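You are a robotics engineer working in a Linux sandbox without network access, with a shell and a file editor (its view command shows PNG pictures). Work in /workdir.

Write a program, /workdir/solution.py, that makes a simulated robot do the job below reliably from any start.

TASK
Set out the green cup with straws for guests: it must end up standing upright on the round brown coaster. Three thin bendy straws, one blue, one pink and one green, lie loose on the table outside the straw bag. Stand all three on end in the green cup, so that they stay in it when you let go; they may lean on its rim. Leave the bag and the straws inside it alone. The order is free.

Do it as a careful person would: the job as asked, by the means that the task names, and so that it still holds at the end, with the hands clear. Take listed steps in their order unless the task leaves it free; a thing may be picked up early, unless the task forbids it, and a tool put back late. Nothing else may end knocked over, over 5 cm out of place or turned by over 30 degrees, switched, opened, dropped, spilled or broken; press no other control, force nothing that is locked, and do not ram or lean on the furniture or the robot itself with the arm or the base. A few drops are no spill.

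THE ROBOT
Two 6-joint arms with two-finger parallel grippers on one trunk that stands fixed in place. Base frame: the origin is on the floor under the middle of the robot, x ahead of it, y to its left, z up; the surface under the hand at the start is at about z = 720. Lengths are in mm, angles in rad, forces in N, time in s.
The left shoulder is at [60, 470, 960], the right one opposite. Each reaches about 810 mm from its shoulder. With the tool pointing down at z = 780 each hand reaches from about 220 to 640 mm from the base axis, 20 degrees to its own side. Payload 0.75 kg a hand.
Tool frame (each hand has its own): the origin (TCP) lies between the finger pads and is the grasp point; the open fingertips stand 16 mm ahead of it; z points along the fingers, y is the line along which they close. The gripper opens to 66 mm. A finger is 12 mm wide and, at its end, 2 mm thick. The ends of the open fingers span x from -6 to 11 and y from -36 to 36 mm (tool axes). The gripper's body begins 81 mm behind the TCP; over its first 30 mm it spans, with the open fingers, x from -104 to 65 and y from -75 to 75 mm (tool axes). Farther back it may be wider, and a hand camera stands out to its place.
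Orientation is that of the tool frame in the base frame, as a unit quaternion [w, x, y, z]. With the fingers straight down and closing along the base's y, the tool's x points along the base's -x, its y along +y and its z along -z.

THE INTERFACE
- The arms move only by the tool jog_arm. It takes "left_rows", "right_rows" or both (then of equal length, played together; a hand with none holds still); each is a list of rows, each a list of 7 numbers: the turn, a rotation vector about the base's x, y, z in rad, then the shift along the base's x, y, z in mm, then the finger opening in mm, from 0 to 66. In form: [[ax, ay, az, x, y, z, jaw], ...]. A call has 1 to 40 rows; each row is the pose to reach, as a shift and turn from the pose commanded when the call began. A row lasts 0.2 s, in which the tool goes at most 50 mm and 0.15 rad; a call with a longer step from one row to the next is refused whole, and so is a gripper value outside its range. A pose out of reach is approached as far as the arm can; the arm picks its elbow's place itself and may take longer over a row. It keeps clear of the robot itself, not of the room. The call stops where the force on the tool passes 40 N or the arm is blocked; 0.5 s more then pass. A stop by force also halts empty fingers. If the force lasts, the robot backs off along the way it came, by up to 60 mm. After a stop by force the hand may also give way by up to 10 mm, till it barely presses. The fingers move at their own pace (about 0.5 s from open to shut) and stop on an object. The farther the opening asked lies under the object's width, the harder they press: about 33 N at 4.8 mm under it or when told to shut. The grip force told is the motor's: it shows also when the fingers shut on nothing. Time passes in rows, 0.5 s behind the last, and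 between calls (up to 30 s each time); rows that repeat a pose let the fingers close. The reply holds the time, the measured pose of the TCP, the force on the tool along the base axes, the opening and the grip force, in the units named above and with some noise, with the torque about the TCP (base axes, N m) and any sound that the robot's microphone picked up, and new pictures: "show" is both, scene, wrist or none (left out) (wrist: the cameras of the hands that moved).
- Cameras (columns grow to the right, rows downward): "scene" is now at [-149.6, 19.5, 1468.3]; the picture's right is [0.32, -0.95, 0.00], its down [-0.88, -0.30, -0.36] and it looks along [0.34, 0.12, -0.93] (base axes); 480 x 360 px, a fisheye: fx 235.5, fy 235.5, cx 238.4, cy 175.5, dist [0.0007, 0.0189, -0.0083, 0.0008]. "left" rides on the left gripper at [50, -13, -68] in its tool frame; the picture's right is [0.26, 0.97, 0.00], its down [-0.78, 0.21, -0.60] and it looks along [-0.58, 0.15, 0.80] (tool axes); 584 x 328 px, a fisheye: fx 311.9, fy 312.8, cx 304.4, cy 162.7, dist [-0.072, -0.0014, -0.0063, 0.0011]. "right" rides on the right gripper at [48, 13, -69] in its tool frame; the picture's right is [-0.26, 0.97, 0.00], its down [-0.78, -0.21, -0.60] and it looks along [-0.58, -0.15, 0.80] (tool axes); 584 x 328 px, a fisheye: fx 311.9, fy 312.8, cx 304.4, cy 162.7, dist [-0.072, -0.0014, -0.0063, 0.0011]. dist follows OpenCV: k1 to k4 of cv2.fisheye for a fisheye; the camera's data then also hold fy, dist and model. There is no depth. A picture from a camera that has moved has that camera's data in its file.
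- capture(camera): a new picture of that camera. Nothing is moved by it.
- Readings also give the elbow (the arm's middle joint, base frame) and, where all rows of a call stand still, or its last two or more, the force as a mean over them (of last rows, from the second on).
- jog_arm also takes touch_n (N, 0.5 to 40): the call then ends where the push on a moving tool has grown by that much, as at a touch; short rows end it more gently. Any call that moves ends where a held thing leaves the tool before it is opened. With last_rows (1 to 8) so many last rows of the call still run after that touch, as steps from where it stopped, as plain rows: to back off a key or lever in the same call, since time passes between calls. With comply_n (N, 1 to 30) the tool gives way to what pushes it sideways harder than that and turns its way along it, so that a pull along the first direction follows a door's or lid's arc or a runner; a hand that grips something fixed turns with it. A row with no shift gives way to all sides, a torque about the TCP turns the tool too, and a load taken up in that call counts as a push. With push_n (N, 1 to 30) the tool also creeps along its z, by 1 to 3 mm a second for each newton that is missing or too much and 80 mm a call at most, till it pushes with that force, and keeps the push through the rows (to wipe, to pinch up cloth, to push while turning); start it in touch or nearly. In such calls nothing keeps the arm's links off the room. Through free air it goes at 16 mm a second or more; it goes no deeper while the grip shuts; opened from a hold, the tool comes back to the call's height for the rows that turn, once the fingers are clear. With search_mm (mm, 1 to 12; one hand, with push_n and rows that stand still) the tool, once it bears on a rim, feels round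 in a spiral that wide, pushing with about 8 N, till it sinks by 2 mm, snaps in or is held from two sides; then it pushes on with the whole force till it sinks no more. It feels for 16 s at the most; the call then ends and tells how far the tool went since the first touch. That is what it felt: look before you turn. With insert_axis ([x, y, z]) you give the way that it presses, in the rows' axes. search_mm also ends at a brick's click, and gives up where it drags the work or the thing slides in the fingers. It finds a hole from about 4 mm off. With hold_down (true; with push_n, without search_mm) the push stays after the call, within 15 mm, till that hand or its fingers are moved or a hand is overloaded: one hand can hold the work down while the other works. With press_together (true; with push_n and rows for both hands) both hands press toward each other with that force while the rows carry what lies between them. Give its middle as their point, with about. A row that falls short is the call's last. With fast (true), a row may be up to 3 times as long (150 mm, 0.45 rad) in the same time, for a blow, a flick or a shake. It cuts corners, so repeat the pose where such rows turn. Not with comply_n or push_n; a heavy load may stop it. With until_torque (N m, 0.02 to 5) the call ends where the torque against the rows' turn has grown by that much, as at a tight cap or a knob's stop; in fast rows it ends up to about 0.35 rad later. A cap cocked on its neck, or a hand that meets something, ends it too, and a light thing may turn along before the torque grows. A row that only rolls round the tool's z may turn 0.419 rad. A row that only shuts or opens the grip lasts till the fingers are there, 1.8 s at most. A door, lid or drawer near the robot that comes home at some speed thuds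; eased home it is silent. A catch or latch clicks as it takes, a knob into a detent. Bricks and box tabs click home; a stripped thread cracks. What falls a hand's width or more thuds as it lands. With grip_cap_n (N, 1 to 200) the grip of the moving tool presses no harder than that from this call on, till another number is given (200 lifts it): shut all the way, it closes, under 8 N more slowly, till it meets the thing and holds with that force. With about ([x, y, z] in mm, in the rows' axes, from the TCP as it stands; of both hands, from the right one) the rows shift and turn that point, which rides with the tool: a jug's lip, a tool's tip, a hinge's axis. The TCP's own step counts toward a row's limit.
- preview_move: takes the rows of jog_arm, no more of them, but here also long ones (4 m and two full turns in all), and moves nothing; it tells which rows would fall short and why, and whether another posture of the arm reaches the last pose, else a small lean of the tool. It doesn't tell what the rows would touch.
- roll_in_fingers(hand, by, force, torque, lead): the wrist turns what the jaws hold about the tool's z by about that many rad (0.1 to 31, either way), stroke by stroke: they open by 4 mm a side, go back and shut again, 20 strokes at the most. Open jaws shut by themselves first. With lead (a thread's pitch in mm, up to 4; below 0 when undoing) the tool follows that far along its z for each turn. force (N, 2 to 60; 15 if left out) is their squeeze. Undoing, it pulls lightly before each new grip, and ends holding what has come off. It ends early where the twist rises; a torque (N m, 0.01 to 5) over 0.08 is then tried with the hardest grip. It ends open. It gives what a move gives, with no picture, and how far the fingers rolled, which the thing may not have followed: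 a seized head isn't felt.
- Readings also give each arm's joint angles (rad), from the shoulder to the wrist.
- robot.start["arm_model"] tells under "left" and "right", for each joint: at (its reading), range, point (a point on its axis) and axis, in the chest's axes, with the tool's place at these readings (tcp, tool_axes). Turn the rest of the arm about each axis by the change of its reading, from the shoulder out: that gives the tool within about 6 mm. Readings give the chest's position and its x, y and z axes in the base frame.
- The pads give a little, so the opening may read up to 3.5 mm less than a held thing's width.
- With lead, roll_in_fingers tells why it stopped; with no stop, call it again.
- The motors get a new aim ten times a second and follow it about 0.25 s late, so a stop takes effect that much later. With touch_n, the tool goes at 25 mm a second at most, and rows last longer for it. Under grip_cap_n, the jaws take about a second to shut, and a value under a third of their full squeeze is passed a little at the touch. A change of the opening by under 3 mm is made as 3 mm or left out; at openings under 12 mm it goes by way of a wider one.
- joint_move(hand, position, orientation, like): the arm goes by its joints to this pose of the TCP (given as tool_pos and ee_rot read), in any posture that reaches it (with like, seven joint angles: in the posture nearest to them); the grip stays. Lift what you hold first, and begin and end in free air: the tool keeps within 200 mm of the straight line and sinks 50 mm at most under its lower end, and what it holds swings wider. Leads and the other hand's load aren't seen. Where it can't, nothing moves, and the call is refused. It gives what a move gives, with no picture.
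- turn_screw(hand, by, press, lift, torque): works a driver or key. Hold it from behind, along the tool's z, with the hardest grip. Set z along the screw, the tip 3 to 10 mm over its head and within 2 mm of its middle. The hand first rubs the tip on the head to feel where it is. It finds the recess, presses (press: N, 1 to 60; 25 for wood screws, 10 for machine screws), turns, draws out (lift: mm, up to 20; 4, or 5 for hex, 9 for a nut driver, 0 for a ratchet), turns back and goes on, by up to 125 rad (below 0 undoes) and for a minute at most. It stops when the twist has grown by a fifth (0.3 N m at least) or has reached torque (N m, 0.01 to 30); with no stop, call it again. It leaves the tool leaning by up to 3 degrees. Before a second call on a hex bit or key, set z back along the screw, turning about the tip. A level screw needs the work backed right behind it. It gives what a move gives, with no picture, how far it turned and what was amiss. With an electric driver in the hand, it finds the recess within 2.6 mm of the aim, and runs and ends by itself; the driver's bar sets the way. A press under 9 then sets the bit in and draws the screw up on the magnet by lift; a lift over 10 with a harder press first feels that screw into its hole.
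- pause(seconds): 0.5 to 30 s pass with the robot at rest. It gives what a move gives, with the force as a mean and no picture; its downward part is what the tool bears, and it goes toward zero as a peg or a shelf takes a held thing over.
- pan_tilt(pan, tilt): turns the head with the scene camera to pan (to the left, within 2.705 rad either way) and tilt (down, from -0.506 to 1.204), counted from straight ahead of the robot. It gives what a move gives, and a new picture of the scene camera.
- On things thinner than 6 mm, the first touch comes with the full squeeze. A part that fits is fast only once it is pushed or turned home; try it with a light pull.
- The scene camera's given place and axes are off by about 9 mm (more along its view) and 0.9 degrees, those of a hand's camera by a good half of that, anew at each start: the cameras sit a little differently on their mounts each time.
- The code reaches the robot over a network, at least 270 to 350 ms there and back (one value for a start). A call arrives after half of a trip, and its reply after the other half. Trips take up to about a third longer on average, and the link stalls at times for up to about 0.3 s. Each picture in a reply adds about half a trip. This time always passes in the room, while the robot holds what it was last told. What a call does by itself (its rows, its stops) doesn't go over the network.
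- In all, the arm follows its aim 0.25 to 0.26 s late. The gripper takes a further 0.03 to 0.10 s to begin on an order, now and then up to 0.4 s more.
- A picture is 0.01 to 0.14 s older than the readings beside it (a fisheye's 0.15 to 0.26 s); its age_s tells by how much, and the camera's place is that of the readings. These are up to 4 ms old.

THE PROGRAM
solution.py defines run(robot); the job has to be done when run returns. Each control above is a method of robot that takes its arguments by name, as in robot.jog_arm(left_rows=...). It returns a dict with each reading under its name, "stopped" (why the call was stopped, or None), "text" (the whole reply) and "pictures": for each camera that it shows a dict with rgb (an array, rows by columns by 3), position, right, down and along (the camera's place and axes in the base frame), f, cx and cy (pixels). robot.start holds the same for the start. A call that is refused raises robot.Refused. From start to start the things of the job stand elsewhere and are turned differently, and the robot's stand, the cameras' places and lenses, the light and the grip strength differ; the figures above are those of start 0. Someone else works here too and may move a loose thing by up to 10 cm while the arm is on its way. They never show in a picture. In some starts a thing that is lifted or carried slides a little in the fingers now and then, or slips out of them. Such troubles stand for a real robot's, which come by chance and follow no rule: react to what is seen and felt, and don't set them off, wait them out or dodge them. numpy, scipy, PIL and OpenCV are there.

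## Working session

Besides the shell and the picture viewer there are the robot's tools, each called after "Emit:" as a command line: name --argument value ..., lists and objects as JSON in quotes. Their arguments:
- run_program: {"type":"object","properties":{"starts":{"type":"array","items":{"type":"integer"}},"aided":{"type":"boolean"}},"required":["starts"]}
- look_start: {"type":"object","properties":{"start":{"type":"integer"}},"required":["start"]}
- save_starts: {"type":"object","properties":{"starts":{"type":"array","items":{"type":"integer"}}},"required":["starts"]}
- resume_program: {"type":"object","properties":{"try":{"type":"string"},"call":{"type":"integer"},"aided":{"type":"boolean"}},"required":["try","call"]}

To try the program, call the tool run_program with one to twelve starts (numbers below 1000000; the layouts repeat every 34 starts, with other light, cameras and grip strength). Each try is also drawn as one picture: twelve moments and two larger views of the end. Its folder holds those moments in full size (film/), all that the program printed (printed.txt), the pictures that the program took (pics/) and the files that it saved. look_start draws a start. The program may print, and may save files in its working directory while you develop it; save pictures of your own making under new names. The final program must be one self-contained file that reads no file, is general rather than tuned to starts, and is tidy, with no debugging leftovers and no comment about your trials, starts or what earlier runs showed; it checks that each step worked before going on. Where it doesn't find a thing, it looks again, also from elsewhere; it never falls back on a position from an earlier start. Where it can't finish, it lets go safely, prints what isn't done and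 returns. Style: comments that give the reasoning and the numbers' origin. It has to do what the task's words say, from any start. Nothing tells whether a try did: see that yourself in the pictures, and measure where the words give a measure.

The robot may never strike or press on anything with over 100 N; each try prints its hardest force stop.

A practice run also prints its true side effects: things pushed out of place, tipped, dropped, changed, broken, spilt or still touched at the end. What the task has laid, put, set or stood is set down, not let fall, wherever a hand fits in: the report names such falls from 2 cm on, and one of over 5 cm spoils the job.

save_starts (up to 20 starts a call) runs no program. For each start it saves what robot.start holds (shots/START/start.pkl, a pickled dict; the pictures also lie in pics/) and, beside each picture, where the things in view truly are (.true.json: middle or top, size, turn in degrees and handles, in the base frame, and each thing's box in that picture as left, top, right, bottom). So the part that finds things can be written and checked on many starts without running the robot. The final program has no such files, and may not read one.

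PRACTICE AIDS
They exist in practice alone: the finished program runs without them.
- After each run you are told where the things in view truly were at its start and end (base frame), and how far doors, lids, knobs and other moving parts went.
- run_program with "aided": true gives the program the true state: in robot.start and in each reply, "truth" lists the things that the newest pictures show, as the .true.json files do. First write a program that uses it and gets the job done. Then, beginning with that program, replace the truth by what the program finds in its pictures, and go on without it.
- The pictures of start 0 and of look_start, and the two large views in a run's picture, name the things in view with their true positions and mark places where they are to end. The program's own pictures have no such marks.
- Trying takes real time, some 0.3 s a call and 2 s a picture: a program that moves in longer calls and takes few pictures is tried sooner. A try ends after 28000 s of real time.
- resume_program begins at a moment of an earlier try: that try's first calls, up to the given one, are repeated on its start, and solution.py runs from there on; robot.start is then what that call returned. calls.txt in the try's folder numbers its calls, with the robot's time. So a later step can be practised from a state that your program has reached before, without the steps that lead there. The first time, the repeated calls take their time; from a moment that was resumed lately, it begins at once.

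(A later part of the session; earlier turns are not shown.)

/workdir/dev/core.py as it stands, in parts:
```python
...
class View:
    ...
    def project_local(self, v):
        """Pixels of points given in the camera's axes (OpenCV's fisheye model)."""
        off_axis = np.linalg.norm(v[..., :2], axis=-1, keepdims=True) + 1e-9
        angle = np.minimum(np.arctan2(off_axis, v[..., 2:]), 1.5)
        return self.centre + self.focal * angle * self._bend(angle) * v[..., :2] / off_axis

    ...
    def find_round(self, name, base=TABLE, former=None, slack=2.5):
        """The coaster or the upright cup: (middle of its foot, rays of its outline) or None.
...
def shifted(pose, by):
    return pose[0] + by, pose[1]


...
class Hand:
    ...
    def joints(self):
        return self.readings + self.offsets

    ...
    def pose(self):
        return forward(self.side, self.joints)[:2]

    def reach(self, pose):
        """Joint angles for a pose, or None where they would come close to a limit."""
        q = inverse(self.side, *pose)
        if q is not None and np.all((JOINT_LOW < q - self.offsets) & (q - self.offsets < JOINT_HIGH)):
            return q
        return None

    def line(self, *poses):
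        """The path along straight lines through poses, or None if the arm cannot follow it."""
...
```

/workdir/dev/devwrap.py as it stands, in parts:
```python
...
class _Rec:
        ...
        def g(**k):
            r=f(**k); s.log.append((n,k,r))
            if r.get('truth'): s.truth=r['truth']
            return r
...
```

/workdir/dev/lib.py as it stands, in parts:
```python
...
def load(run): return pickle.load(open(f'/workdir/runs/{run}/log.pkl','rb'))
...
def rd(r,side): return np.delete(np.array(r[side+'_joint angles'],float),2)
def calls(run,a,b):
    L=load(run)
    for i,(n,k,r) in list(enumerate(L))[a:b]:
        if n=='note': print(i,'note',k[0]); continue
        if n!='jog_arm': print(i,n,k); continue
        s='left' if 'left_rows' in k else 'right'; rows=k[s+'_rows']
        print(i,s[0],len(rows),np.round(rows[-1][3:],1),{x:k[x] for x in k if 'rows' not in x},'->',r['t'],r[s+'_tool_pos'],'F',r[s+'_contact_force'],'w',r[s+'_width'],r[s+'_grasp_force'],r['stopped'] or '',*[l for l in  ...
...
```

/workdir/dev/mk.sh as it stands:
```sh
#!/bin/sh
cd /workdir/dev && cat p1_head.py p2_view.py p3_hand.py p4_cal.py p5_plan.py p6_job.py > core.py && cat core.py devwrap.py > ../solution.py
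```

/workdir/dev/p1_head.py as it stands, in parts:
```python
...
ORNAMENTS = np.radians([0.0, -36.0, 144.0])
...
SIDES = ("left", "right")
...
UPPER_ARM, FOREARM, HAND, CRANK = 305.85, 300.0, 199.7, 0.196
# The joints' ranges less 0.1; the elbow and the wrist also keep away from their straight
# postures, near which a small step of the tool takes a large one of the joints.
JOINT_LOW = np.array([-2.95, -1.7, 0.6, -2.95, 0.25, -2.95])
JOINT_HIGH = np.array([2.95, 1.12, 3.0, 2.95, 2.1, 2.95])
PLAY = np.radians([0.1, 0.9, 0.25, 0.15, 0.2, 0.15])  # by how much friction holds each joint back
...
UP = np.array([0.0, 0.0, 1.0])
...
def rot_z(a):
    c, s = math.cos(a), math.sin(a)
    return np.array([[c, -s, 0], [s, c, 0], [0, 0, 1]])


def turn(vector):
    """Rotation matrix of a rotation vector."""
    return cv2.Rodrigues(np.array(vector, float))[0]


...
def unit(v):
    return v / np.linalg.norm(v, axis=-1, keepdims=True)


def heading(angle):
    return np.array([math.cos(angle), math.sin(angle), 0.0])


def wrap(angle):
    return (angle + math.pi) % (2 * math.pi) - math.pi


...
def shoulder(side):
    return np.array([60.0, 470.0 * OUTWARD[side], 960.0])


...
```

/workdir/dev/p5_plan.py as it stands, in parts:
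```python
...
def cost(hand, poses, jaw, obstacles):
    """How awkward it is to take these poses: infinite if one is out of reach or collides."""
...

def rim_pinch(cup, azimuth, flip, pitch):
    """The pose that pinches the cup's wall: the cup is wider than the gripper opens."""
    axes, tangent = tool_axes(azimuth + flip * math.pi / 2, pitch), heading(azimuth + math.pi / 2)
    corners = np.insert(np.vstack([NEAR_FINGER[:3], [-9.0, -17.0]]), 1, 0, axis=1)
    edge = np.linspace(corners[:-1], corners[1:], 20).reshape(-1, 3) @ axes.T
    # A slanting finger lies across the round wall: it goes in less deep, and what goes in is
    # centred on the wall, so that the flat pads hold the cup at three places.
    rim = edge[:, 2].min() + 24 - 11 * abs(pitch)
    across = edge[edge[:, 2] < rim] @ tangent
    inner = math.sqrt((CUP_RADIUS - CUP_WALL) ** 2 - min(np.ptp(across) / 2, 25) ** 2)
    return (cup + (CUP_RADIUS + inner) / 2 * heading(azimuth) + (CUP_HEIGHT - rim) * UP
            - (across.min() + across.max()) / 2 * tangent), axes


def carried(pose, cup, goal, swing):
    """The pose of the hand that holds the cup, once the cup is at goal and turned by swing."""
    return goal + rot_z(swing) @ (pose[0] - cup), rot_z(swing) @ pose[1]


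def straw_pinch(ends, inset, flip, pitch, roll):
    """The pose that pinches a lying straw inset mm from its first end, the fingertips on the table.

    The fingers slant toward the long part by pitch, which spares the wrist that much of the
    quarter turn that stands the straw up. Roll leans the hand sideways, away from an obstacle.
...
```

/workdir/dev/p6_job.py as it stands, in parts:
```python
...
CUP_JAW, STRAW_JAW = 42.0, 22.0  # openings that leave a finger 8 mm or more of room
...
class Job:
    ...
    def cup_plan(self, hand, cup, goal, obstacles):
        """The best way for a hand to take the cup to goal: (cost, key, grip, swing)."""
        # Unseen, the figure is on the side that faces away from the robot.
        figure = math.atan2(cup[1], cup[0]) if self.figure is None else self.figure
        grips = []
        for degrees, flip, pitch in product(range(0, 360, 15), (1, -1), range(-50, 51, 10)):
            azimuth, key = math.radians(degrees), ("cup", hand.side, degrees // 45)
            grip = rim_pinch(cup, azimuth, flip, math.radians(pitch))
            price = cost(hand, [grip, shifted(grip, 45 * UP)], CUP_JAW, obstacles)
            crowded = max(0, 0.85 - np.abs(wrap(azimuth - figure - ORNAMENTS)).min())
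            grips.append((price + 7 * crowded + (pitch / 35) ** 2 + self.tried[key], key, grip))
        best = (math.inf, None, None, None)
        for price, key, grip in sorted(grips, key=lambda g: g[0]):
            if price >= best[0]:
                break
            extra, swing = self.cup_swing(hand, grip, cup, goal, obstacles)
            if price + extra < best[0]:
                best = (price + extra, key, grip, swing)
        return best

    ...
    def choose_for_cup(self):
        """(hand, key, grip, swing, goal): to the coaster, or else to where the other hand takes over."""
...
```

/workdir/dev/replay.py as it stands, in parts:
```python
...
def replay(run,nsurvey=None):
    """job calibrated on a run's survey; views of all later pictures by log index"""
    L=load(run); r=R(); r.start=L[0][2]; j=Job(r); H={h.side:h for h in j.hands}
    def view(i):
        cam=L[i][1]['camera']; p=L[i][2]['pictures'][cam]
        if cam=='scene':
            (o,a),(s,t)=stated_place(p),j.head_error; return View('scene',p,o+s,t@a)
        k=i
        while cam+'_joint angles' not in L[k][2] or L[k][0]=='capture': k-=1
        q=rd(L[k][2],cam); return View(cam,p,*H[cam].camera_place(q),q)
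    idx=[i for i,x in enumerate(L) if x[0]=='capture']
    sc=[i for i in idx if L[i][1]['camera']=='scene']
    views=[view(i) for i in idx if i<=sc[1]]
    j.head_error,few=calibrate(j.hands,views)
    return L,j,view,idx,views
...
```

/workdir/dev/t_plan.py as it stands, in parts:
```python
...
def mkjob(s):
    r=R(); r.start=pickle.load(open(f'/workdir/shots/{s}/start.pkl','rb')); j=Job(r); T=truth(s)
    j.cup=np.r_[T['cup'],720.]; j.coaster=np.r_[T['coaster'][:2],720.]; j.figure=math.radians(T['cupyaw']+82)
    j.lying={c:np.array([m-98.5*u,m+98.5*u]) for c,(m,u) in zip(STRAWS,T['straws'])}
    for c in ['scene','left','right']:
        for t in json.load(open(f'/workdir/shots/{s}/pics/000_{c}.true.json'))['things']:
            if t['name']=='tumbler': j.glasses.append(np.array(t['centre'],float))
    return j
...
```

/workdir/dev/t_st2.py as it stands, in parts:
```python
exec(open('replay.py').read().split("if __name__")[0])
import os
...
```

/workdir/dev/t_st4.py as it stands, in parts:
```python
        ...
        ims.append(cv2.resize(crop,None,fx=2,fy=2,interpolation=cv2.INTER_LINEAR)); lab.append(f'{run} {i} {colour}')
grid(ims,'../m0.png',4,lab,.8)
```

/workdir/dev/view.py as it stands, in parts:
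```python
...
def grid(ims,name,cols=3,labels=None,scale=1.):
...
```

```bash
cd /workdir/dev && python3 - <<'EOF'
s=open('p1_head.py').read()
s=s.replace("JOINT_LOW = np.array([-2.95, -1.7, 0.6,","JOINT_LOW = np.array([-2.95, -1.7, 0.45,")
open('p1_head.py','w').write(s)
s=open('p5_plan.py').read()
s=s.replace('''def rim_pinch(cup, azimuth, flip, pitch):
    """The pose that pinches the cup's wall: the cup is wider than the gripper opens."""
''','''def rim_pinch(cup, azimuth, flip, pitch, lean):
    """The pose that pinches the cup's wall: the cup is wider than the gripper opens.

    For more reach the fingers slant along the wall by pitch, and toward the cup's middle by lean.
    """
''')
s=s.replace('''            - (across.min() + across.max()) / 2 * tangent), axes
''','''            - (across.min() + across.max()) / 2 * tangent), turn(lean * tangent) @ axes
''')
s=s.replace('''    """The pose of the hand that holds the cup, once the cup is at goal and turned by swing."""
    return goal + rot_z(swing) @ (pose[0] - cup), rot_z(swing) @ pose[1]
''','''    """The pose of the hand that holds the cup, once the cup is at goal and turned by swing.

    The wall lies flat between the pads, so the cup is upright when they close along a level line.
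    """
    closing = pose[1][:, 1]
    levelled = turn(math.asin(closing[2]) * unit(np.cross(UP, closing))) @ pose[1]
    return goal + rot_z(swing) @ (pose[0] - cup), rot_z(swing) @ levelled
''')
open('p5_plan.py','w').write(s)
s=open('p6_job.py').read()
s=s.replace('''        for degrees, flip, pitch in product(range(0, 360, 15), (1, -1), range(-50, 51, 10)):
            azimuth, key = math.radians(degrees), ("cup", hand.side, degrees // 45)
            grip = rim_pinch(cup, azimuth, flip, math.radians(pitch))
            price = cost(hand, [grip, shifted(grip, 45 * UP)], CUP_JAW, obstacles)
            crowded = max(0, 0.85 - np.abs(wrap(azimuth - figure - ORNAMENTS)).min())
            grips.append((price + 7 * crowded + (pitch / 35) ** 2 + self.tried[key], key, grip))
''','''        # A leaning hand tilts the cup for a moment, so it is kept for a cup at the edge of reach.
        leans = (0, 10, 20, 30) if math.dist(cup[:2], shoulder(hand.side)[:2]) > 720 else (0,)
        for degrees, flip, pitch, lean in product(range(0, 360, 15), (1, -1), range(-50, 51, 10), leans):
            azimuth, key = math.radians(degrees), ("cup", hand.side, degrees // 45)
            grip = rim_pinch(cup, azimuth, flip, math.radians(pitch), math.radians(lean))
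            price = cost(hand, [grip, shifted(grip, 45 * UP)], CUP_JAW, obstacles)
            crowded = max(0, 0.85 - np.abs(wrap(azimuth - figure - ORNAMENTS)).min())
            grips.append((price + 7 * crowded + (pitch / 35) ** 2 + lean / 8 + self.tried[key], key, grip))
''')
open('p6_job.py','w').write(s)
EOF
./mk.sh; cat > t_far.py <<'EOF'
exec(open('t_plan.py').read().split("if __name__")[0])
for s in map(int,sys.argv[1:]):
    j0=mkjob(s); c0=j0.cup.copy()
    for r,a in [(r,a) for r in (0,70,100) for a in (range(-90,31,30) if r else [0])]:
        j=mkjob(s); j.cup=c0+r*heading(math.radians(a))
        if any(math.dist(g[:2],j.cup[:2])<85 for g in j.glasses): continue
        d=min(math.dist(j.cup[:2],shoulder(x)[:2]) for x in SIDES); t=time.time()
        if d<720 and r: continue
        try:
            hand,key,grip,swing,goal=j.choose_for_cup()
            lean=math.degrees(math.asin(abs(grip[1][2,1]))); 
            print(s,np.round(j.cup[:2]),round(d),hand.side[0],'tilt %.0f lean %.0f sw %.0f elbow %.2f'%(math.degrees(math.acos(-grip[1][2,2])),lean,math.degrees(swing),hand.reach(grip)[2]),'RELAY' if goal[2]==720 else '', '%.1fs'%(time.time()-t))
        except Setback as e: print(s,np.round(j.cup[:2]),round(d),'IMPOSSIBLE')
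EOF
python3 t_far.py 27 2 4 9 21
```

```text
27 [673. 160.] 687 l tilt 40 lean 0 sw -30 elbow 1.00  0.4s
27 [673.  90.] 721 l tilt 50 lean 0 sw -30 elbow 0.90  0.9s
27 [708. 100.] 747 l tilt 41 lean 30 sw 0 elbow 0.73  1.5s
27 [734. 125.] 757 l tilt 48 lean 30 sw -15 elbow 0.74  1.3s
27 [743. 160.] 750 l tilt 41 lean 30 sw 0 elbow 0.70  1.4s
27 [734. 195.] 728 l tilt 41 lean 30 sw 0 elbow 0.94  0.7s
27 [673.  60.] 738 l tilt 44 lean 20 sw -15 elbow 0.80  0.7s
27 [723.  74.] 773 IMPOSSIBLE
27 [760. 110.] 787 IMPOSSIBLE
27 [773. 160.] 778 IMPOSSIBLE
27 [760. 210.] 747 l tilt 41 lean 30 sw 0 elbow 0.74  0.9s
2 [682. 149.] 700 l tilt 40 lean 0 sw 0 elbow 0.92  0.4s
2 [682.  79.] 735 l tilt 50 lean 0 sw 15 elbow 0.82  0.6s
2 [717.  88.] 760 IMPOSSIBLE
2 [743. 114.] 770 IMPOSSIBLE
2 [752. 149.] 763 IMPOSSIBLE
2 [743. 184.] 740 l tilt 51 lean 10 sw 0 elbow 0.84  0.9s
2 [682.  49.] 751 l tilt 53 lean 20 sw 0 elbow 0.81  1.3s
2 [732.  62.] 786 IMPOSSIBLE
2 [769.  99.] 800 IMPOSSIBLE
2 [782. 149.] 790 IMPOSSIBLE
2 [769. 199.] 759 l tilt 56 lean 30 sw 0 elbow 0.85  0.9s
4 [725. 251.] 700 l tilt 40 lean 0 sw -45 elbow 0.93  0.4s
4 [725. 181.] 725 l tilt 50 lean 0 sw -30 elbow 0.91  0.8s
4 [760. 191.] 754 l tilt 53 lean 20 sw -30 elbow 0.78  1.0s
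4 [786. 216.] 769 IMPOSSIBLE
4 [795. 251.] 767 IMPOSSIBLE
4 [786. 286.] 748 l tilt 41 lean 30 sw -15 elbow 0.71  1.0s
4 [725. 151.] 737 l tilt 50 lean 0 sw -30 elbow 0.79  0.6s
4 [775. 165.] 777 IMPOSSIBLE
4 [812. 201.] 798 IMPOSSIBLE
4 [825. 251.] 796 IMPOSSIBLE
4 [812. 301.] 770 IMPOSSIBLE
9 [667. 124.] 698 l tilt 50 lean 0 sw 0 elbow 0.91  0.5s
9 [667.  54.] 736 l tilt 51 lean 10 sw -15 elbow 0.77 RELAY 1.2s
9 [702.  63.] 760 l tilt 56 lean 30 sw 0 elbow 0.84 RELAY 1.1s
9 [727.  89.] 768 IMPOSSIBLE
9 [737. 124.] 760 l tilt 56 lean 30 sw -30 elbow 0.84 RELAY 0.9s
9 [727. 159.] 736 l tilt 44 lean 20 sw -30 elbow 0.75 RELAY 1.1s
9 [667.  24.] 753 l tilt 48 lean 30 sw -15 elbow 0.75 RELAY 0.9s
9 [717.  37.] 786 IMPOSSIBLE
9 [753.  74.] 798 IMPOSSIBLE
9 [767. 124.] 787 IMPOSSIBLE
9 [753. 174.] 754 l tilt 48 lean 30 sw -30 elbow 0.75 RELAY 1.1s
21 [561. -20.] 673 r tilt 40 lean 0 sw 0 elbow 1.11  0.3s
21 [631. -20.] 727 r tilt 50 lean 0 sw 15 elbow 0.89  0.7s
21 [622.  15.] 723 r tilt 51 lean 10 sw 0 elbow 0.77  0.9s
21 [661. -20.] 750 r tilt 53 lean 20 sw 0 elbow 0.79  0.9s
21 [647.  30.] 734 l tilt 51 lean 10 sw -15 elbow 0.82 RELAY 1.1s
```

```bash
cd /workdir/dev && python3 - <<'EOF'
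s=open('p1_head.py').read()
s=s.replace("JOINT_LOW = np.array([-2.95, -1.7, 0.45,","JOINT_LOW = np.array([-2.95, -1.7, 0.6,")
s=s.replace("np.array([2.95, 1.12, 3.0,","np.array([2.95, 1.19, 3.0,")
s=s.replace("""# The joints' ranges less 0.1; the elbow and the wrist also keep away from their straight
# postures, near which a small step of the tool takes a large one of the joints.""","""# The joints' ranges less 0.1, or less 0.03 for the shoulder's dip, which limits the reach. The
# elbow and the wrist also keep away from their straight postures, near which a small step of the
# tool takes a large one of the joints.""")
open('p1_head.py','w').write(s)
s=open('p6_job.py').read()
s=s.replace("lean / 8 +","lean / 5 +")
open('p6_job.py','w').write(s)
EOF
./mk.sh; python3 t_far.py 27 2 4 9
```

```text
27 [673. 160.] 687 l tilt 40 lean 0 sw -30 elbow 1.00  0.5s
27 [673.  90.] 721 l tilt 50 lean 0 sw -30 elbow 0.90  0.8s
27 [708. 100.] 747 l tilt 51 lean 10 sw -30 elbow 0.74  1.2s
27 [734. 125.] 757 l tilt 48 lean 30 sw -15 elbow 0.74  1.2s
27 [743. 160.] 750 l tilt 51 lean 10 sw -30 elbow 0.65  1.2s
27 [734. 195.] 728 l tilt 50 lean 0 sw -30 elbow 0.72  0.8s
27 [673.  60.] 738 l tilt 50 lean 0 sw -30 elbow 0.75  0.7s
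27 [723.  74.] 773 l tilt 56 lean 30 sw -30 elbow 0.67  0.9s
27 [760. 110.] 787 IMPOSSIBLE
27 [773. 160.] 778 IMPOSSIBLE
27 [760. 210.] 747 l tilt 50 lean 0 sw -45 elbow 0.64  1.0s
2 [682. 149.] 700 l tilt 40 lean 0 sw 0 elbow 0.92  0.4s
2 [682.  79.] 735 l tilt 50 lean 0 sw 15 elbow 0.82  0.7s
2 [717.  88.] 760 l tilt 53 lean 20 sw 0 elbow 0.72  0.9s
2 [743. 114.] 770 l tilt 56 lean 30 sw 0 elbow 0.68  0.9s
2 [752. 149.] 763 l tilt 53 lean 20 sw 0 elbow 0.67  0.9s
2 [743. 184.] 740 l tilt 50 lean 0 sw 0 elbow 0.74  0.9s
2 [682.  49.] 751 l tilt 51 lean 10 sw 0 elbow 0.65  1.2s
2 [732.  62.] 786 IMPOSSIBLE
2 [769.  99.] 800 IMPOSSIBLE
2 [782. 149.] 790 IMPOSSIBLE
2 [769. 199.] 759 l tilt 53 lean 20 sw 0 elbow 0.71  1.1s
4 [725. 251.] 700 l tilt 40 lean 0 sw -45 elbow 0.93  0.4s
4 [725. 181.] 725 l tilt 50 lean 0 sw -30 elbow 0.91  1.0s
4 [760. 191.] 754 l tilt 51 lean 10 sw -30 elbow 0.68  1.3s
4 [786. 216.] 769 l tilt 56 lean 30 sw -15 elbow 0.72  1.1s
4 [795. 251.] 767 l tilt 48 lean 30 sw -30 elbow 0.63  1.0s
4 [786. 286.] 748 l tilt 50 lean 0 sw -45 elbow 0.66  0.8s
4 [725. 151.] 737 l tilt 50 lean 0 sw -30 elbow 0.79  0.7s
4 [775. 165.] 777 IMPOSSIBLE
4 [812. 201.] 798 IMPOSSIBLE
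4 [825. 251.] 796 IMPOSSIBLE
4 [812. 301.] 770 l tilt 56 lean 30 sw -30 elbow 0.72  0.9s
9 [667. 124.] 698 l tilt 50 lean 0 sw 0 elbow 0.91  0.5s
9 [667.  54.] 736 l tilt 50 lean 0 sw -30 elbow 0.78 RELAY 1.2s
9 [702.  63.] 760 l tilt 48 lean 30 sw -30 elbow 0.73 RELAY 1.3s
9 [727.  89.] 768 l tilt 56 lean 30 sw -15 elbow 0.68 RELAY 1.4s
9 [737. 124.] 760 l tilt 48 lean 30 sw -30 elbow 0.70 RELAY 1.2s
9 [727. 159.] 736 l tilt 50 lean 0 sw -30 elbow 0.65 RELAY 1.4s
9 [667.  24.] 753 l tilt 53 lean 20 sw -15 elbow 0.76 RELAY 1.4s
9 [717.  37.] 786 IMPOSSIBLE
9 [753.  74.] 798 IMPOSSIBLE
9 [767. 124.] 787 IMPOSSIBLE
9 [753. 174.] 754 l tilt 41 lean 30 sw -15 elbow 0.65 RELAY 1.4s
```

```bash
cd /workdir/dev && ./mk.sh && cat notes.py | head -30
```

```text
import pickle,sys,glob,numpy as np
np.set_printoptions(precision=1,suppress=True,linewidth=250)
def notes(run,kinds=None):
    L=pickle.load(open(f'/workdir/runs/{run}/log.pkl','rb'))
    return [(i,k) for i,(n,k,r) in enumerate(L) if n=='note' and (not kinds or k[0] in kinds)]
def fmt(k): return ' '.join(str(round(x,1) if isinstance(x,float) else x).replace(chr(10),'') for x in k)
if __name__=='__main__':
    for d in sorted(glob.glob(f'/workdir/runs/{sys.argv[1]}*')):
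        run=d.split('/')[-1]
        if len(sys.argv)>2 and sys.argv[2]=='brief':
            N=notes(run); g=lambda n:[k for i,k in N if k[0]==n]
            print(run[4:],'centre',[round(float(np.linalg.norm(k[3]))) for k in g('centre')],'off',[round(k[-5]) for k in g('inspect')],'touch',[round(k[1]) for k in g('touch')],'roll',[round(k[4][1]) for k in g('pinch')],'rub',len(g('RUB')),'w',[k[3] for k in g('held')],'piv',[round(k[3]) if k[2] else None for k in g('over')])
        else:
            print(run)
            for i,k in notes(run,sys.argv[2:]): print(' ',i,fmt(k))
```

Emit:
run_program --starts '[27]'

```text
start 27: the program ran to its end; ended at 757 s after 321 calls; force stops 1, the hardest at 40 N; side effects: none; picture: runs/031_start27/film.png
truly, at the start (base frame, mm): green straw cup middle [669.0, 167.0, 772.0], turned 26.0 degrees; coaster middle [520.0, 18.0, 723.0], turned -74.0 degrees; short bendy straw middle [418.0, 169.0, 723.0], turned 17.0 degrees; short bendy straw middle [260.0, -132.0, 723.0], turned 72.0 degrees; short bendy straw middle [475.0, -166.0, 723.0], turned -138.0 degrees; far loop of the green cup middle [688.0, 206.0, 793.0], turned to 0.0 degrees (shut 0.0, open 160.0); tumbler middle [618.0, -300.0, 766.0], turned -90.0 degrees; straw bag middle [704.0, 332.0, 731.0]; tumbler middle [728.0, -290.0, 766.0], turned -90.0 degrees; teaspoon middle [598.0, -420.0, 727.0], turned -10.0 degrees
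truly, at the end (base frame, mm): green straw cup middle [728.0, 129.0, 772.0], turned 26.0 degrees; coaster middle [520.0, 18.0, 723.0], turned -74.0 degrees; short bendy straw middle [418.0, 169.0, 723.0], turned 17.0 degrees; short bendy straw middle [260.0, -132.0, 723.0], turned 72.0 degrees; short bendy straw middle [475.0, -166.0, 723.0], turned -138.0 degrees; teaspoon middle [598.0, -420.0, 727.0], turned -10.0 degrees; tumbler middle [618.0, -300.0, 766.0], turned -90.0 degrees
truly, parts that move: far loop of the green cup turns from 0 (shut) to 160 (open) degrees: 0 at the start, 0 to 0 on the way, 0 at the end; near loop of the green cup turns from 0 (shut) to 160 (open) degrees: 0 at the start, 0 to 0 on the way, 0 at the end
Setback: the cup is not under the hand any more
Setback: the cup is not under the hand any more
Setback: the fingers did not pass the cup's rim
Setback: the cup is not under the hand any more
Setback: the fingers did not pass the cup's rim
Setback: the fingers did not pass the cup's rim
Setback: the fingers did not pass the cup's rim
Setback: the cup is not under the hand any more
Setback: the left arm was stopped (stopped in row 5 (left hand): the force on the tool passed its limit at 40 N (the readings are from after the stop); the commanded pose is now the measured one)
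Setback: the fingers did not pass the cup's rim
Not done: the cup is not on the coaster; the blue straw is not in the cup; the pink straw is not in the cup; the green straw is not in the cup
```

```bash
cd /workdir/dev && python3 notes.py 031; python3 - <<'EOF'
exec(open('lib.py').read())
L=load('031_start27')
idx=[i for i,x in enumerate(L) if x[0]=='capture']; print([(i,L[i][1]['camera'][0]) for i in idx][14:])
calls('031_start27',52,125)
EOF
```

```text
031_start27
  74 inspect 239.6 1 [742.9 121. ] 0 3
  99 inspect 241.3 1 [742.7 121.4] 0 3
  113 rim l [0. 0.] [-6.7  1.8] [ 7.2 -4.2 -6. ]
  129 inspect 239.8 2 [742.8 121.2] 0 3
  157 inspect 241.2 1 [742.8 121.4] 0 3
  171 rim l [ 0.6 -0.4] [-7.9  2. ] [ 9.3 -7.6 -6. ]
  187 inspect 239.9 2 [742.7 121.2] 0 3
  203 rim l [-0.  -0.9] [-5.9  2.3] [10.9 -6.3 -6.7]
  218 inspect 239.5 2 [742.8 121.3] 0 3
  234 rim l [0.2 0.2] [-7.7  1.4] [ 8.5 -9.4 -6.9]
  248 inspect 240.1 2 [742.8 121.2] 0 3
  274 inspect 239.7 2 [742.8 121.3] 0 3
  300 inspect 239.8 2 [742.8 121.3] 0 3
  317 rim l [-1. -2.] [-4.8  6.9] [ 10.9  12.5 -11.7]
  332 inspect 239.9 2 [742.8 121.2] 0 3
[(57, 'l'), (61, 'l'), (70, 'l'), (72, 'r'), (73, 's'), (81, 'l'), (86, 'l'), (95, 'l'), (97, 'r'), (98, 's'), (105, 'l'), (109, 'l'), (125, 'l'), (127, 'r'), (128, 's'), (136, 'l'), (142, 'l'), (153, 'l'), (155, 'r'), (156, 's'), (163, 'l'), (167, 'l'), (183, 'l'), (185, 'r'), (186, 's'), (194, 'l'), (199, 'l'), (214, 'l'), (216, 'r'), (217, 's'), (224, 'l'), (228, 'l'), (244, 'l'), (246, 'r'), (247, 's'), (254, 'l'), (259, 'l'), (270, 'l'), (272, 'r'), (273, 's'), (280, 'l'), (285, 'l'), (296, 'l'), (298, 'r'), (299, 's'), (307, 'l'), (311, 'l'), (328, 'l'), (330, 'r'), (331, 's')]
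52 capture {'camera': 'scene'}
53 l 28 [ 303.  -231.9 -143.7   66. ] {} -> 127.7 [598.7, 202.2, 884.1] F [-20.3, 6.0, 1.5] w 66.0 0.1 
54 l 6 [ 5.  -0.5 20.8 66. ] {} -> 129.8 [602.7, 200.7, 887.3] F [5.8, -1.3, -3.6] w 66.0 0.1 
55 l 6 [-1.8 -0.2 10.4 66. ] {} -> 132.0 [603.1, 198.9, 894.7] F [18.1, -5.1, -4.8] w 66.0 0.0 
56 pause {'seconds': 0.5}
57 capture {'camera': 'left'}
58 l 1 [ 0.  0.  0. 42.] {} -> 135.5 [602.2, 199.0, 895.9] F [-6.6, 0.7, -8.1] w 42.0 0.0 
59 l 8 [ 35.1 -62.1 -63.7  42. ] {} -> 138.0 [638.5, 140.7, 848.1] F [-24.3, 10.5, 2.8] w 42.0 0.0 
60 pause {'seconds': 0.5}
61 capture {'camera': 'left'}
62 l 5 [ 0.  0.  0. 42.] {'grip_cap_n': 200.0} -> 142.1 [639.2, 140.0, 848.9] F [-17.3, 8.2, 3.2] w 42.0 0.1 
63 r 5 [ 0.  0.  0. 66.] {'grip_cap_n': 200.0} -> 144.0 [297.8, -430.2, 1025.9] F [-2.4, -0.1, 0.6] w 66.0 0.0 
64 l 34 [-174.5  129.3  143.9   42. ] {} -> 151.7 [470.3, 265.6, 989.6] F [16.7, -7.9, 0.8] w 42.0 0.0 
65 l 10 [ -5.2   2.6 -11.5  42. ] {} -> 154.6 [463.0, 268.8, 978.6] F [16.8, -7.6, 3.0] w 42.0 0.0 
66 l 1 [ 0.  0.  0. 66.] {} -> 156.8 [463.0, 268.8, 978.8] F [-1.2, 0.7, -1.7] w 66.0 0.1 
67 r 19 [177.4 388.5 -11.5  66. ] {} -> 161.6 [476.8, -44.1, 1005.9] F [-21.4, -22.3, -8.0] w 66.0 0.0 
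68 r 5 [-0.4 -0.6 26.9 66. ] {} -> 163.5 [477.5, -40.7, 1016.1] F [16.0, 15.9, 5.1] w 66.0 0.1 
69 pause {'seconds': 0.5}
70 capture {'camera': 'left'}
71 pause {'seconds': 0.5}
72 capture {'camera': 'right'}
73 capture {'camera': 'scene'}
74 note inspect
75 r 20 [-183.1 -387.3    6.7   66. ] {} -> 174.6 [293.6, -426.2, 1043.1] F [11.8, 3.3, 5.2] w 66.0 0.1 
76 r 6 [  1.   -2.4 -14.7  66. ] {} -> 176.7 [292.2, -430.6, 1035.1] F [0.6, 0.3, 7.7] w 66.0 0.1 
77 r 4 [ 2.6  1.4 -5.6 66. ] {} -> 178.4 [295.4, -430.0, 1029.9] F [0.6, -0.9, 7.8] w 66.0 0.0 
78 l 28 [ 176.2  -91.7 -116.    66. ] {} -> 184.9 [632.5, 175.3, 866.8] F [-17.4, 7.1, 5.4] w 66.0 0.1 
79 l 8 [ 5.5 -0.3  8.9 66. ] {} -> 187.4 [640.3, 176.7, 875.8] F [-9.8, 1.6, 3.9] w 66.0 0.1 
80 pause {'seconds': 0.5}
81 capture {'camera': 'left'}
82 l 1 [ 0.  0.  0. 42.] {} -> 190.9 [639.5, 176.3, 875.9] F [-16.8, 3.1, 3.3] w 42.0 0.0 
83 l 11 [ 56.1 -71.9 -29.3  42. ] {} -> 194.0 [696.6, 107.9, 843.0] F [-27.3, 11.5, 6.0] w 42.0 0.0 
84 l 4 [ 0.7 -5.4 23.1 42. ] {} -> 195.7 [695.3, 103.0, 846.3] F [10.2, -2.8, -5.0] w 42.0 0.1 
85 pause {'seconds': 0.5}
86 capture {'camera': 'left'}
87 l 5 [ 0.  0.  0. 42.] {'grip_cap_n': 200.0} -> 199.9 [695.4, 102.5, 847.5] F [9.2, -3.3, -4.6] w 42.0 0.1 
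88 r 5 [ 0.  0.  0. 66.] {'grip_cap_n': 200.0} -> 201.8 [295.0, -429.3, 1026.7] F [-2.7, -0.5, 1.4] w 66.0 0.1 
89 l 29 [-172.3  128.8  127.3   42. ] {} -> 208.5 [529.0, 227.4, 984.7] F [17.3, -8.8, 0.0] w 42.0 0.1 
90 l 9 [-3.2  2.7 -6.5 42. ] {} -> 211.2 [525.7, 232.5, 980.0] F [20.7, -10.4, 3.9] w 42.0 0.1 
91 l 1 [ 0.  0.  0. 66.] {} -> 213.4 [525.7, 233.5, 980.2] F [4.8, -1.7, 2.3] w 66.0 0.1 
92 r 17 [184.1 327.4  29.1  66. ] {} -> 217.8 [477.5, -103.1, 1049.3] F [-20.5, -18.0, -10.6] w 66.0 0.0 
93 r 5 [ 2.3 -2.   9.4 66. ] {} -> 219.7 [479.6, -103.5, 1059.6] F [-20.2, -16.9, -12.0] w 66.0 0.1 
94 pause {'seconds': 0.5}
95 capture {'camera': 'left'}
96 pause {'seconds': 0.5}
97 capture {'camera': 'right'}
98 capture {'camera': 'scene'}
99 note inspect
100 r 17 [-187.9 -325.9  -22.1   66. ] {} -> 229.9 [297.4, -430.3, 1041.7] F [12.7, 3.0, 4.6] w 66.0 0.0 
101 r 6 [ -1.4   2.3 -16.8  66. ] {} -> 232.1 [293.1, -428.5, 1029.9] F [-0.3, -1.5, 5.8] w 66.0 0.1 
102 l 29 [ 111.7  -56.3 -120.9   66. ] {} -> 238.8 [631.3, 173.7, 872.2] F [-9.7, 3.3, 4.4] w 66.0 0.1 
103 l 11 [ 7.5  0.9  5.5 66. ] {} -> 241.9 [641.0, 175.8, 878.8] F [-10.3, 2.2, 4.8] w 66.0 0.0 
104 pause {'seconds': 0.5}
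105 capture {'camera': 'left'}
106 l 1 [ 0.  0.  0. 42.] {} -> 245.6 [640.9, 176.1, 877.8] F [-13.7, 3.1, 2.7] w 42.0 0.1 
107 l 11 [ 54.5 -73.2 -29.   42. ] {} -> 248.8 [694.5, 106.3, 844.7] F [-25.6, 11.8, 6.3] w 42.0 0.1 
108 pause {'seconds': 0.5}
109 capture {'camera': 'left'}
110 l 6 [-6.1 -1.3 18.5 42. ] {} -> 253.0 [688.1, 104.2, 835.5] F [32.7, -10.9, -8.3] w 42.0 0.1 
111 l 5 [-0.1  2.3 10.7 42. ] {} -> 254.9 [685.7, 104.0, 845.9] F [26.9, -10.8, -9.0] w 42.0 0.1 
112 l 12 [ -1.2   2.5 -50.8  42. ] {} -> 258.2 [686.5, 105.1, 824.8] F [-12.1, 5.2, 7.1] w 42.0 0.1 
113 note rim
114 l 5 [ 0.  0.  0. 42.] {'grip_cap_n': 200.0} -> 260.1 [686.7, 105.3, 824.6] F [-10.5, 4.3, 5.6] w 42.0 0.1 
115 l 8 [ 3.7 -0.4 77.  42. ] {} -> 262.5 [688.4, 107.6, 868.5] F [7.7, -2.8, -7.0] w 42.0 0.1 
116 l 5 [-2.  -2.4 10.4 42. ] {} -> 264.5 [689.5, 106.2, 877.6] F [4.7, -2.0, -6.9] w 42.0 0.2 
117 r 5 [ 0.  0.  0. 66.] {'grip_cap_n': 200.0} -> 266.4 [292.3, -427.8, 1027.2] F [-1.8, -0.3, 0.2] w 66.0 0.1 
118 l 29 [-172.4  128.6   97.4   42. ] {} -> 273.2 [523.4, 231.5, 997.7] F [21.3, -10.4, 1.9] w 42.0 0.2 
119 l 12 [ -4.3   1.  -19.9  42. ] {} -> 276.6 [516.9, 233.1, 979.8] F [19.7, -10.7, 4.3] w 42.0 0.0 
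120 l 1 [ 0.  0.  0. 66.] {} -> 278.7 [516.7, 233.9, 979.8] F [7.6, -2.9, 3.6] w 66.0 0.1 
121 r 17 [180.2 326.6  27.7  66. ] {} -> 283.2 [473.9, -103.1, 1049.0] F [-16.2, -13.8, -7.2] w 66.0 0.0 
122 r 5 [-2.6 -2.4 22.7 66. ] {} -> 285.1 [473.9, -103.3, 1051.0] F [0.0, -0.9, -9.3] w 66.0 0.1 
123 r 4 [-0.8 -0.8  7.4 66. ] {} -> 286.8 [474.3, -103.8, 1058.8] F [5.6, 3.6, -3.7] w 66.0 0.0 
124 pause {'seconds': 0.5}
```

View /workdir/runs/031_start27/film.png

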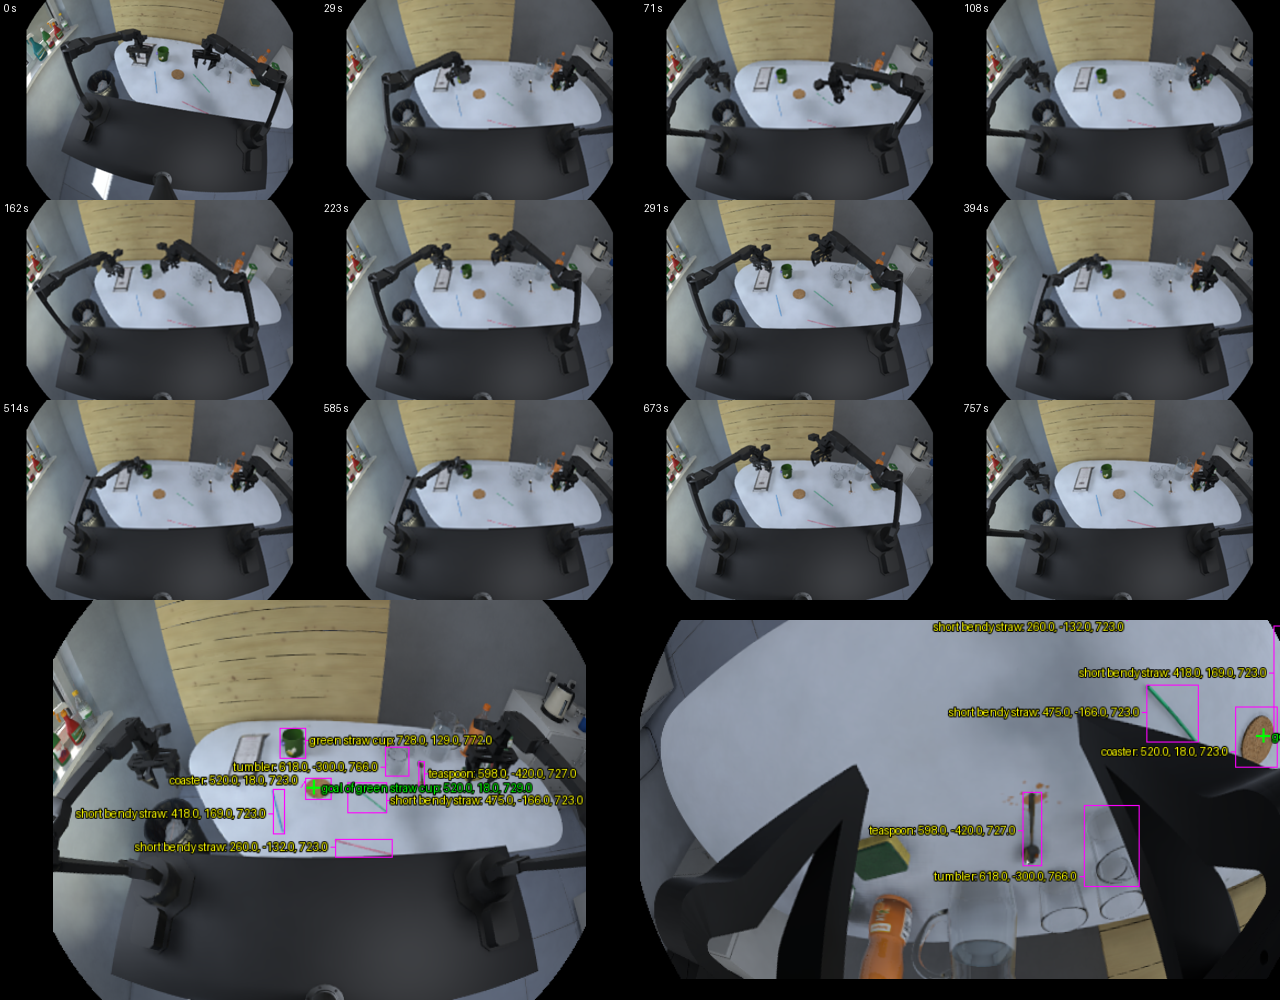

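```bash
cd /workdir/dev && cat > t_x.py <<'EOF'
exec(open('replay.py').read().split("if __name__")[0])
run='031_start27'
L,j,view,idx,views=replay(run); h=j.hands[0]
print('offsets',np.degrees(h.offsets))
for i in (107,110,111,112,169,170,201,202,232,233,314,315,316):
    if L[i][0]=='jog_arm': print(i,np.round(rd(L[i][2],'left'),3).tolist(),L[i][2]['text'][:150].replace('\n',' '))
ims=[];lab=[]
for i in (57,61,81,86,105,109,136,142,254,259,280,285):
    v=view(i); c=v.find_round('cup'); im=L[i][2]['pictures']['left']['rgb'].copy()
    print(i,c and c[0], v.origin)
    if c:
        for p in v.project_local(c[1]): cv2.circle(im,tuple(p.astype(int)),1,(255,0,0),-1)
    ims.append(im); lab.append(str(i))
grid(ims,'../m0.png',4,lab,.6)
EOF
python3 t_x.py
```

```text
offsets [-0.89  0.09 -0.4   2.1  -1.13 -1.35]
107 [0.408, 1.126, 0.691, 0.796, 0.609, 1.475] t: 248.8 left_tool_pos: [694.5, 106.3, 844.7] left_ee_rot: [-0.067, -0.629, 0.631, -0.449] left_contact_force: [-25.6, 11.8, 6.3] left_moment: [0.06, 
110 [0.415, 1.114, 0.747, 0.838, 0.579, 1.417] t: 253.0 left_tool_pos: [688.1, 104.2, 835.5] left_ee_rot: [-0.068, -0.626, 0.635, -0.447] left_contact_force: [32.7, -10.9, -8.3] left_moment: [0.12,
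111 [0.415, 1.08, 0.784, 0.864, 0.572, 1.391] t: 254.9 left_tool_pos: [685.7, 104.0, 845.9] left_ee_rot: [-0.069, -0.623, 0.634, -0.453] left_contact_force: [26.9, -10.8, -9.0] left_moment: [0.05,
112 [0.414, 1.114, 0.799, 0.944, 0.532, 1.307] t: 258.2 left_tool_pos: [686.5, 105.1, 824.8] left_ee_rot: [-0.068, -0.623, 0.629, -0.459] left_contact_force: [-12.1, 5.2, 7.1] left_moment: [0.08, 0
169 [0.415, 1.084, 0.778, 0.846, 0.569, 1.408] t: 383.6 left_tool_pos: [687.3, 105.6, 845.1] left_ee_rot: [-0.065, -0.626, 0.633, -0.451] left_contact_force: [21.8, -8.2, -8.9] left_moment: [-0.09,
170 [0.412, 1.119, 0.784, 0.953, 0.539, 1.293] t: 386.9 left_tool_pos: [687.8, 103.7, 827.3] left_ee_rot: [-0.068, -0.618, 0.632, -0.464] left_contact_force: [-4.9, 1.9, 4.7] left_moment: [-0.05, 0
201 [0.415, 1.098, 0.752, 0.833, 0.581, 1.428] t: 454.0 left_tool_pos: [688.8, 104.0, 844.6] left_ee_rot: [-0.067, -0.625, 0.633, -0.451] left_contact_force: [20.8, -8.4, -8.6] left_moment: [-0.11,
202 [0.414, 1.121, 0.775, 0.937, 0.545, 1.307] t: 457.3 left_tool_pos: [688.6, 103.9, 829.0] left_ee_rot: [-0.067, -0.618, 0.632, -0.463] left_contact_force: [-3.0, 1.7, 4.6] left_moment: [0.12, 0.
232 [0.41, 1.079, 0.782, 0.86, 0.569, 1.396] t: 521.6 left_tool_pos: [688.6, 107.3, 848.5] left_ee_rot: [-0.066, -0.625, 0.631, -0.455] left_contact_force: [10.4, -5.8, -4.2] left_moment: [0.08, 
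233 [0.412, 1.117, 0.782, 0.932, 0.536, 1.314] t: 525.1 left_tool_pos: [689.8, 106.1, 828.4] left_ee_rot: [-0.065, -0.621, 0.63, -0.462] left_contact_force: [-9.5, 5.4, 4.5] left_moment: [-0.05, -0
314 [0.483, 1.068, 0.728, -0.328, 0.552, -1.998] t: 706.8 left_tool_pos: [719.9, 161.6, 851.1] left_ee_rot: [0.186, 0.892, 0.205, 0.358] left_contact_force: [18.2, -11.1, -5.8] left_moment: [0.32, 0.
315 [0.485, 1.065, 0.738, -0.33, 0.539, -1.998] t: 708.3 left_tool_pos: [719.1, 160.3, 850.1] left_ee_rot: [0.188, 0.892, 0.203, 0.359] left_contact_force: [16.7, -7.8, -3.9] left_moment: [-0.1, 0.0
316 [0.489, 1.086, 0.756, -0.372, 0.48, -1.95] t: 711.9 left_tool_pos: [720.0, 156.5, 836.5] left_ee_rot: [0.197, 0.886, 0.201, 0.368] left_contact_force: [8.1, -4.9, 4.7] left_moment: [0.14, 0.42,
57 None [617.99 219.82 984.37]
61 None [652.43 161.15 938.13]
81 [743.26 121.21 720.  ] [615.78 203.46 957.54]
86 None [669.94 128.03 930.  ]
105 None [615.84 202.55 960.49]
109 [736.01 123.2  720.  ] [670.37 131.88 928.59]
136 [743.01 120.78 720.  ] [615.12 201.44 956.74]
142 None [669.38 129.07 926.85]
254 [743.26 120.63 720.  ] [614.09 201.32 957.59]
259 None [670.25 127.67 927.72]
280 [742.01 120.39 720.  ] [629.36 229.17 962.24]
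285 [737.4  126.42 720.  ] [705.24 206.09 921.06]
```

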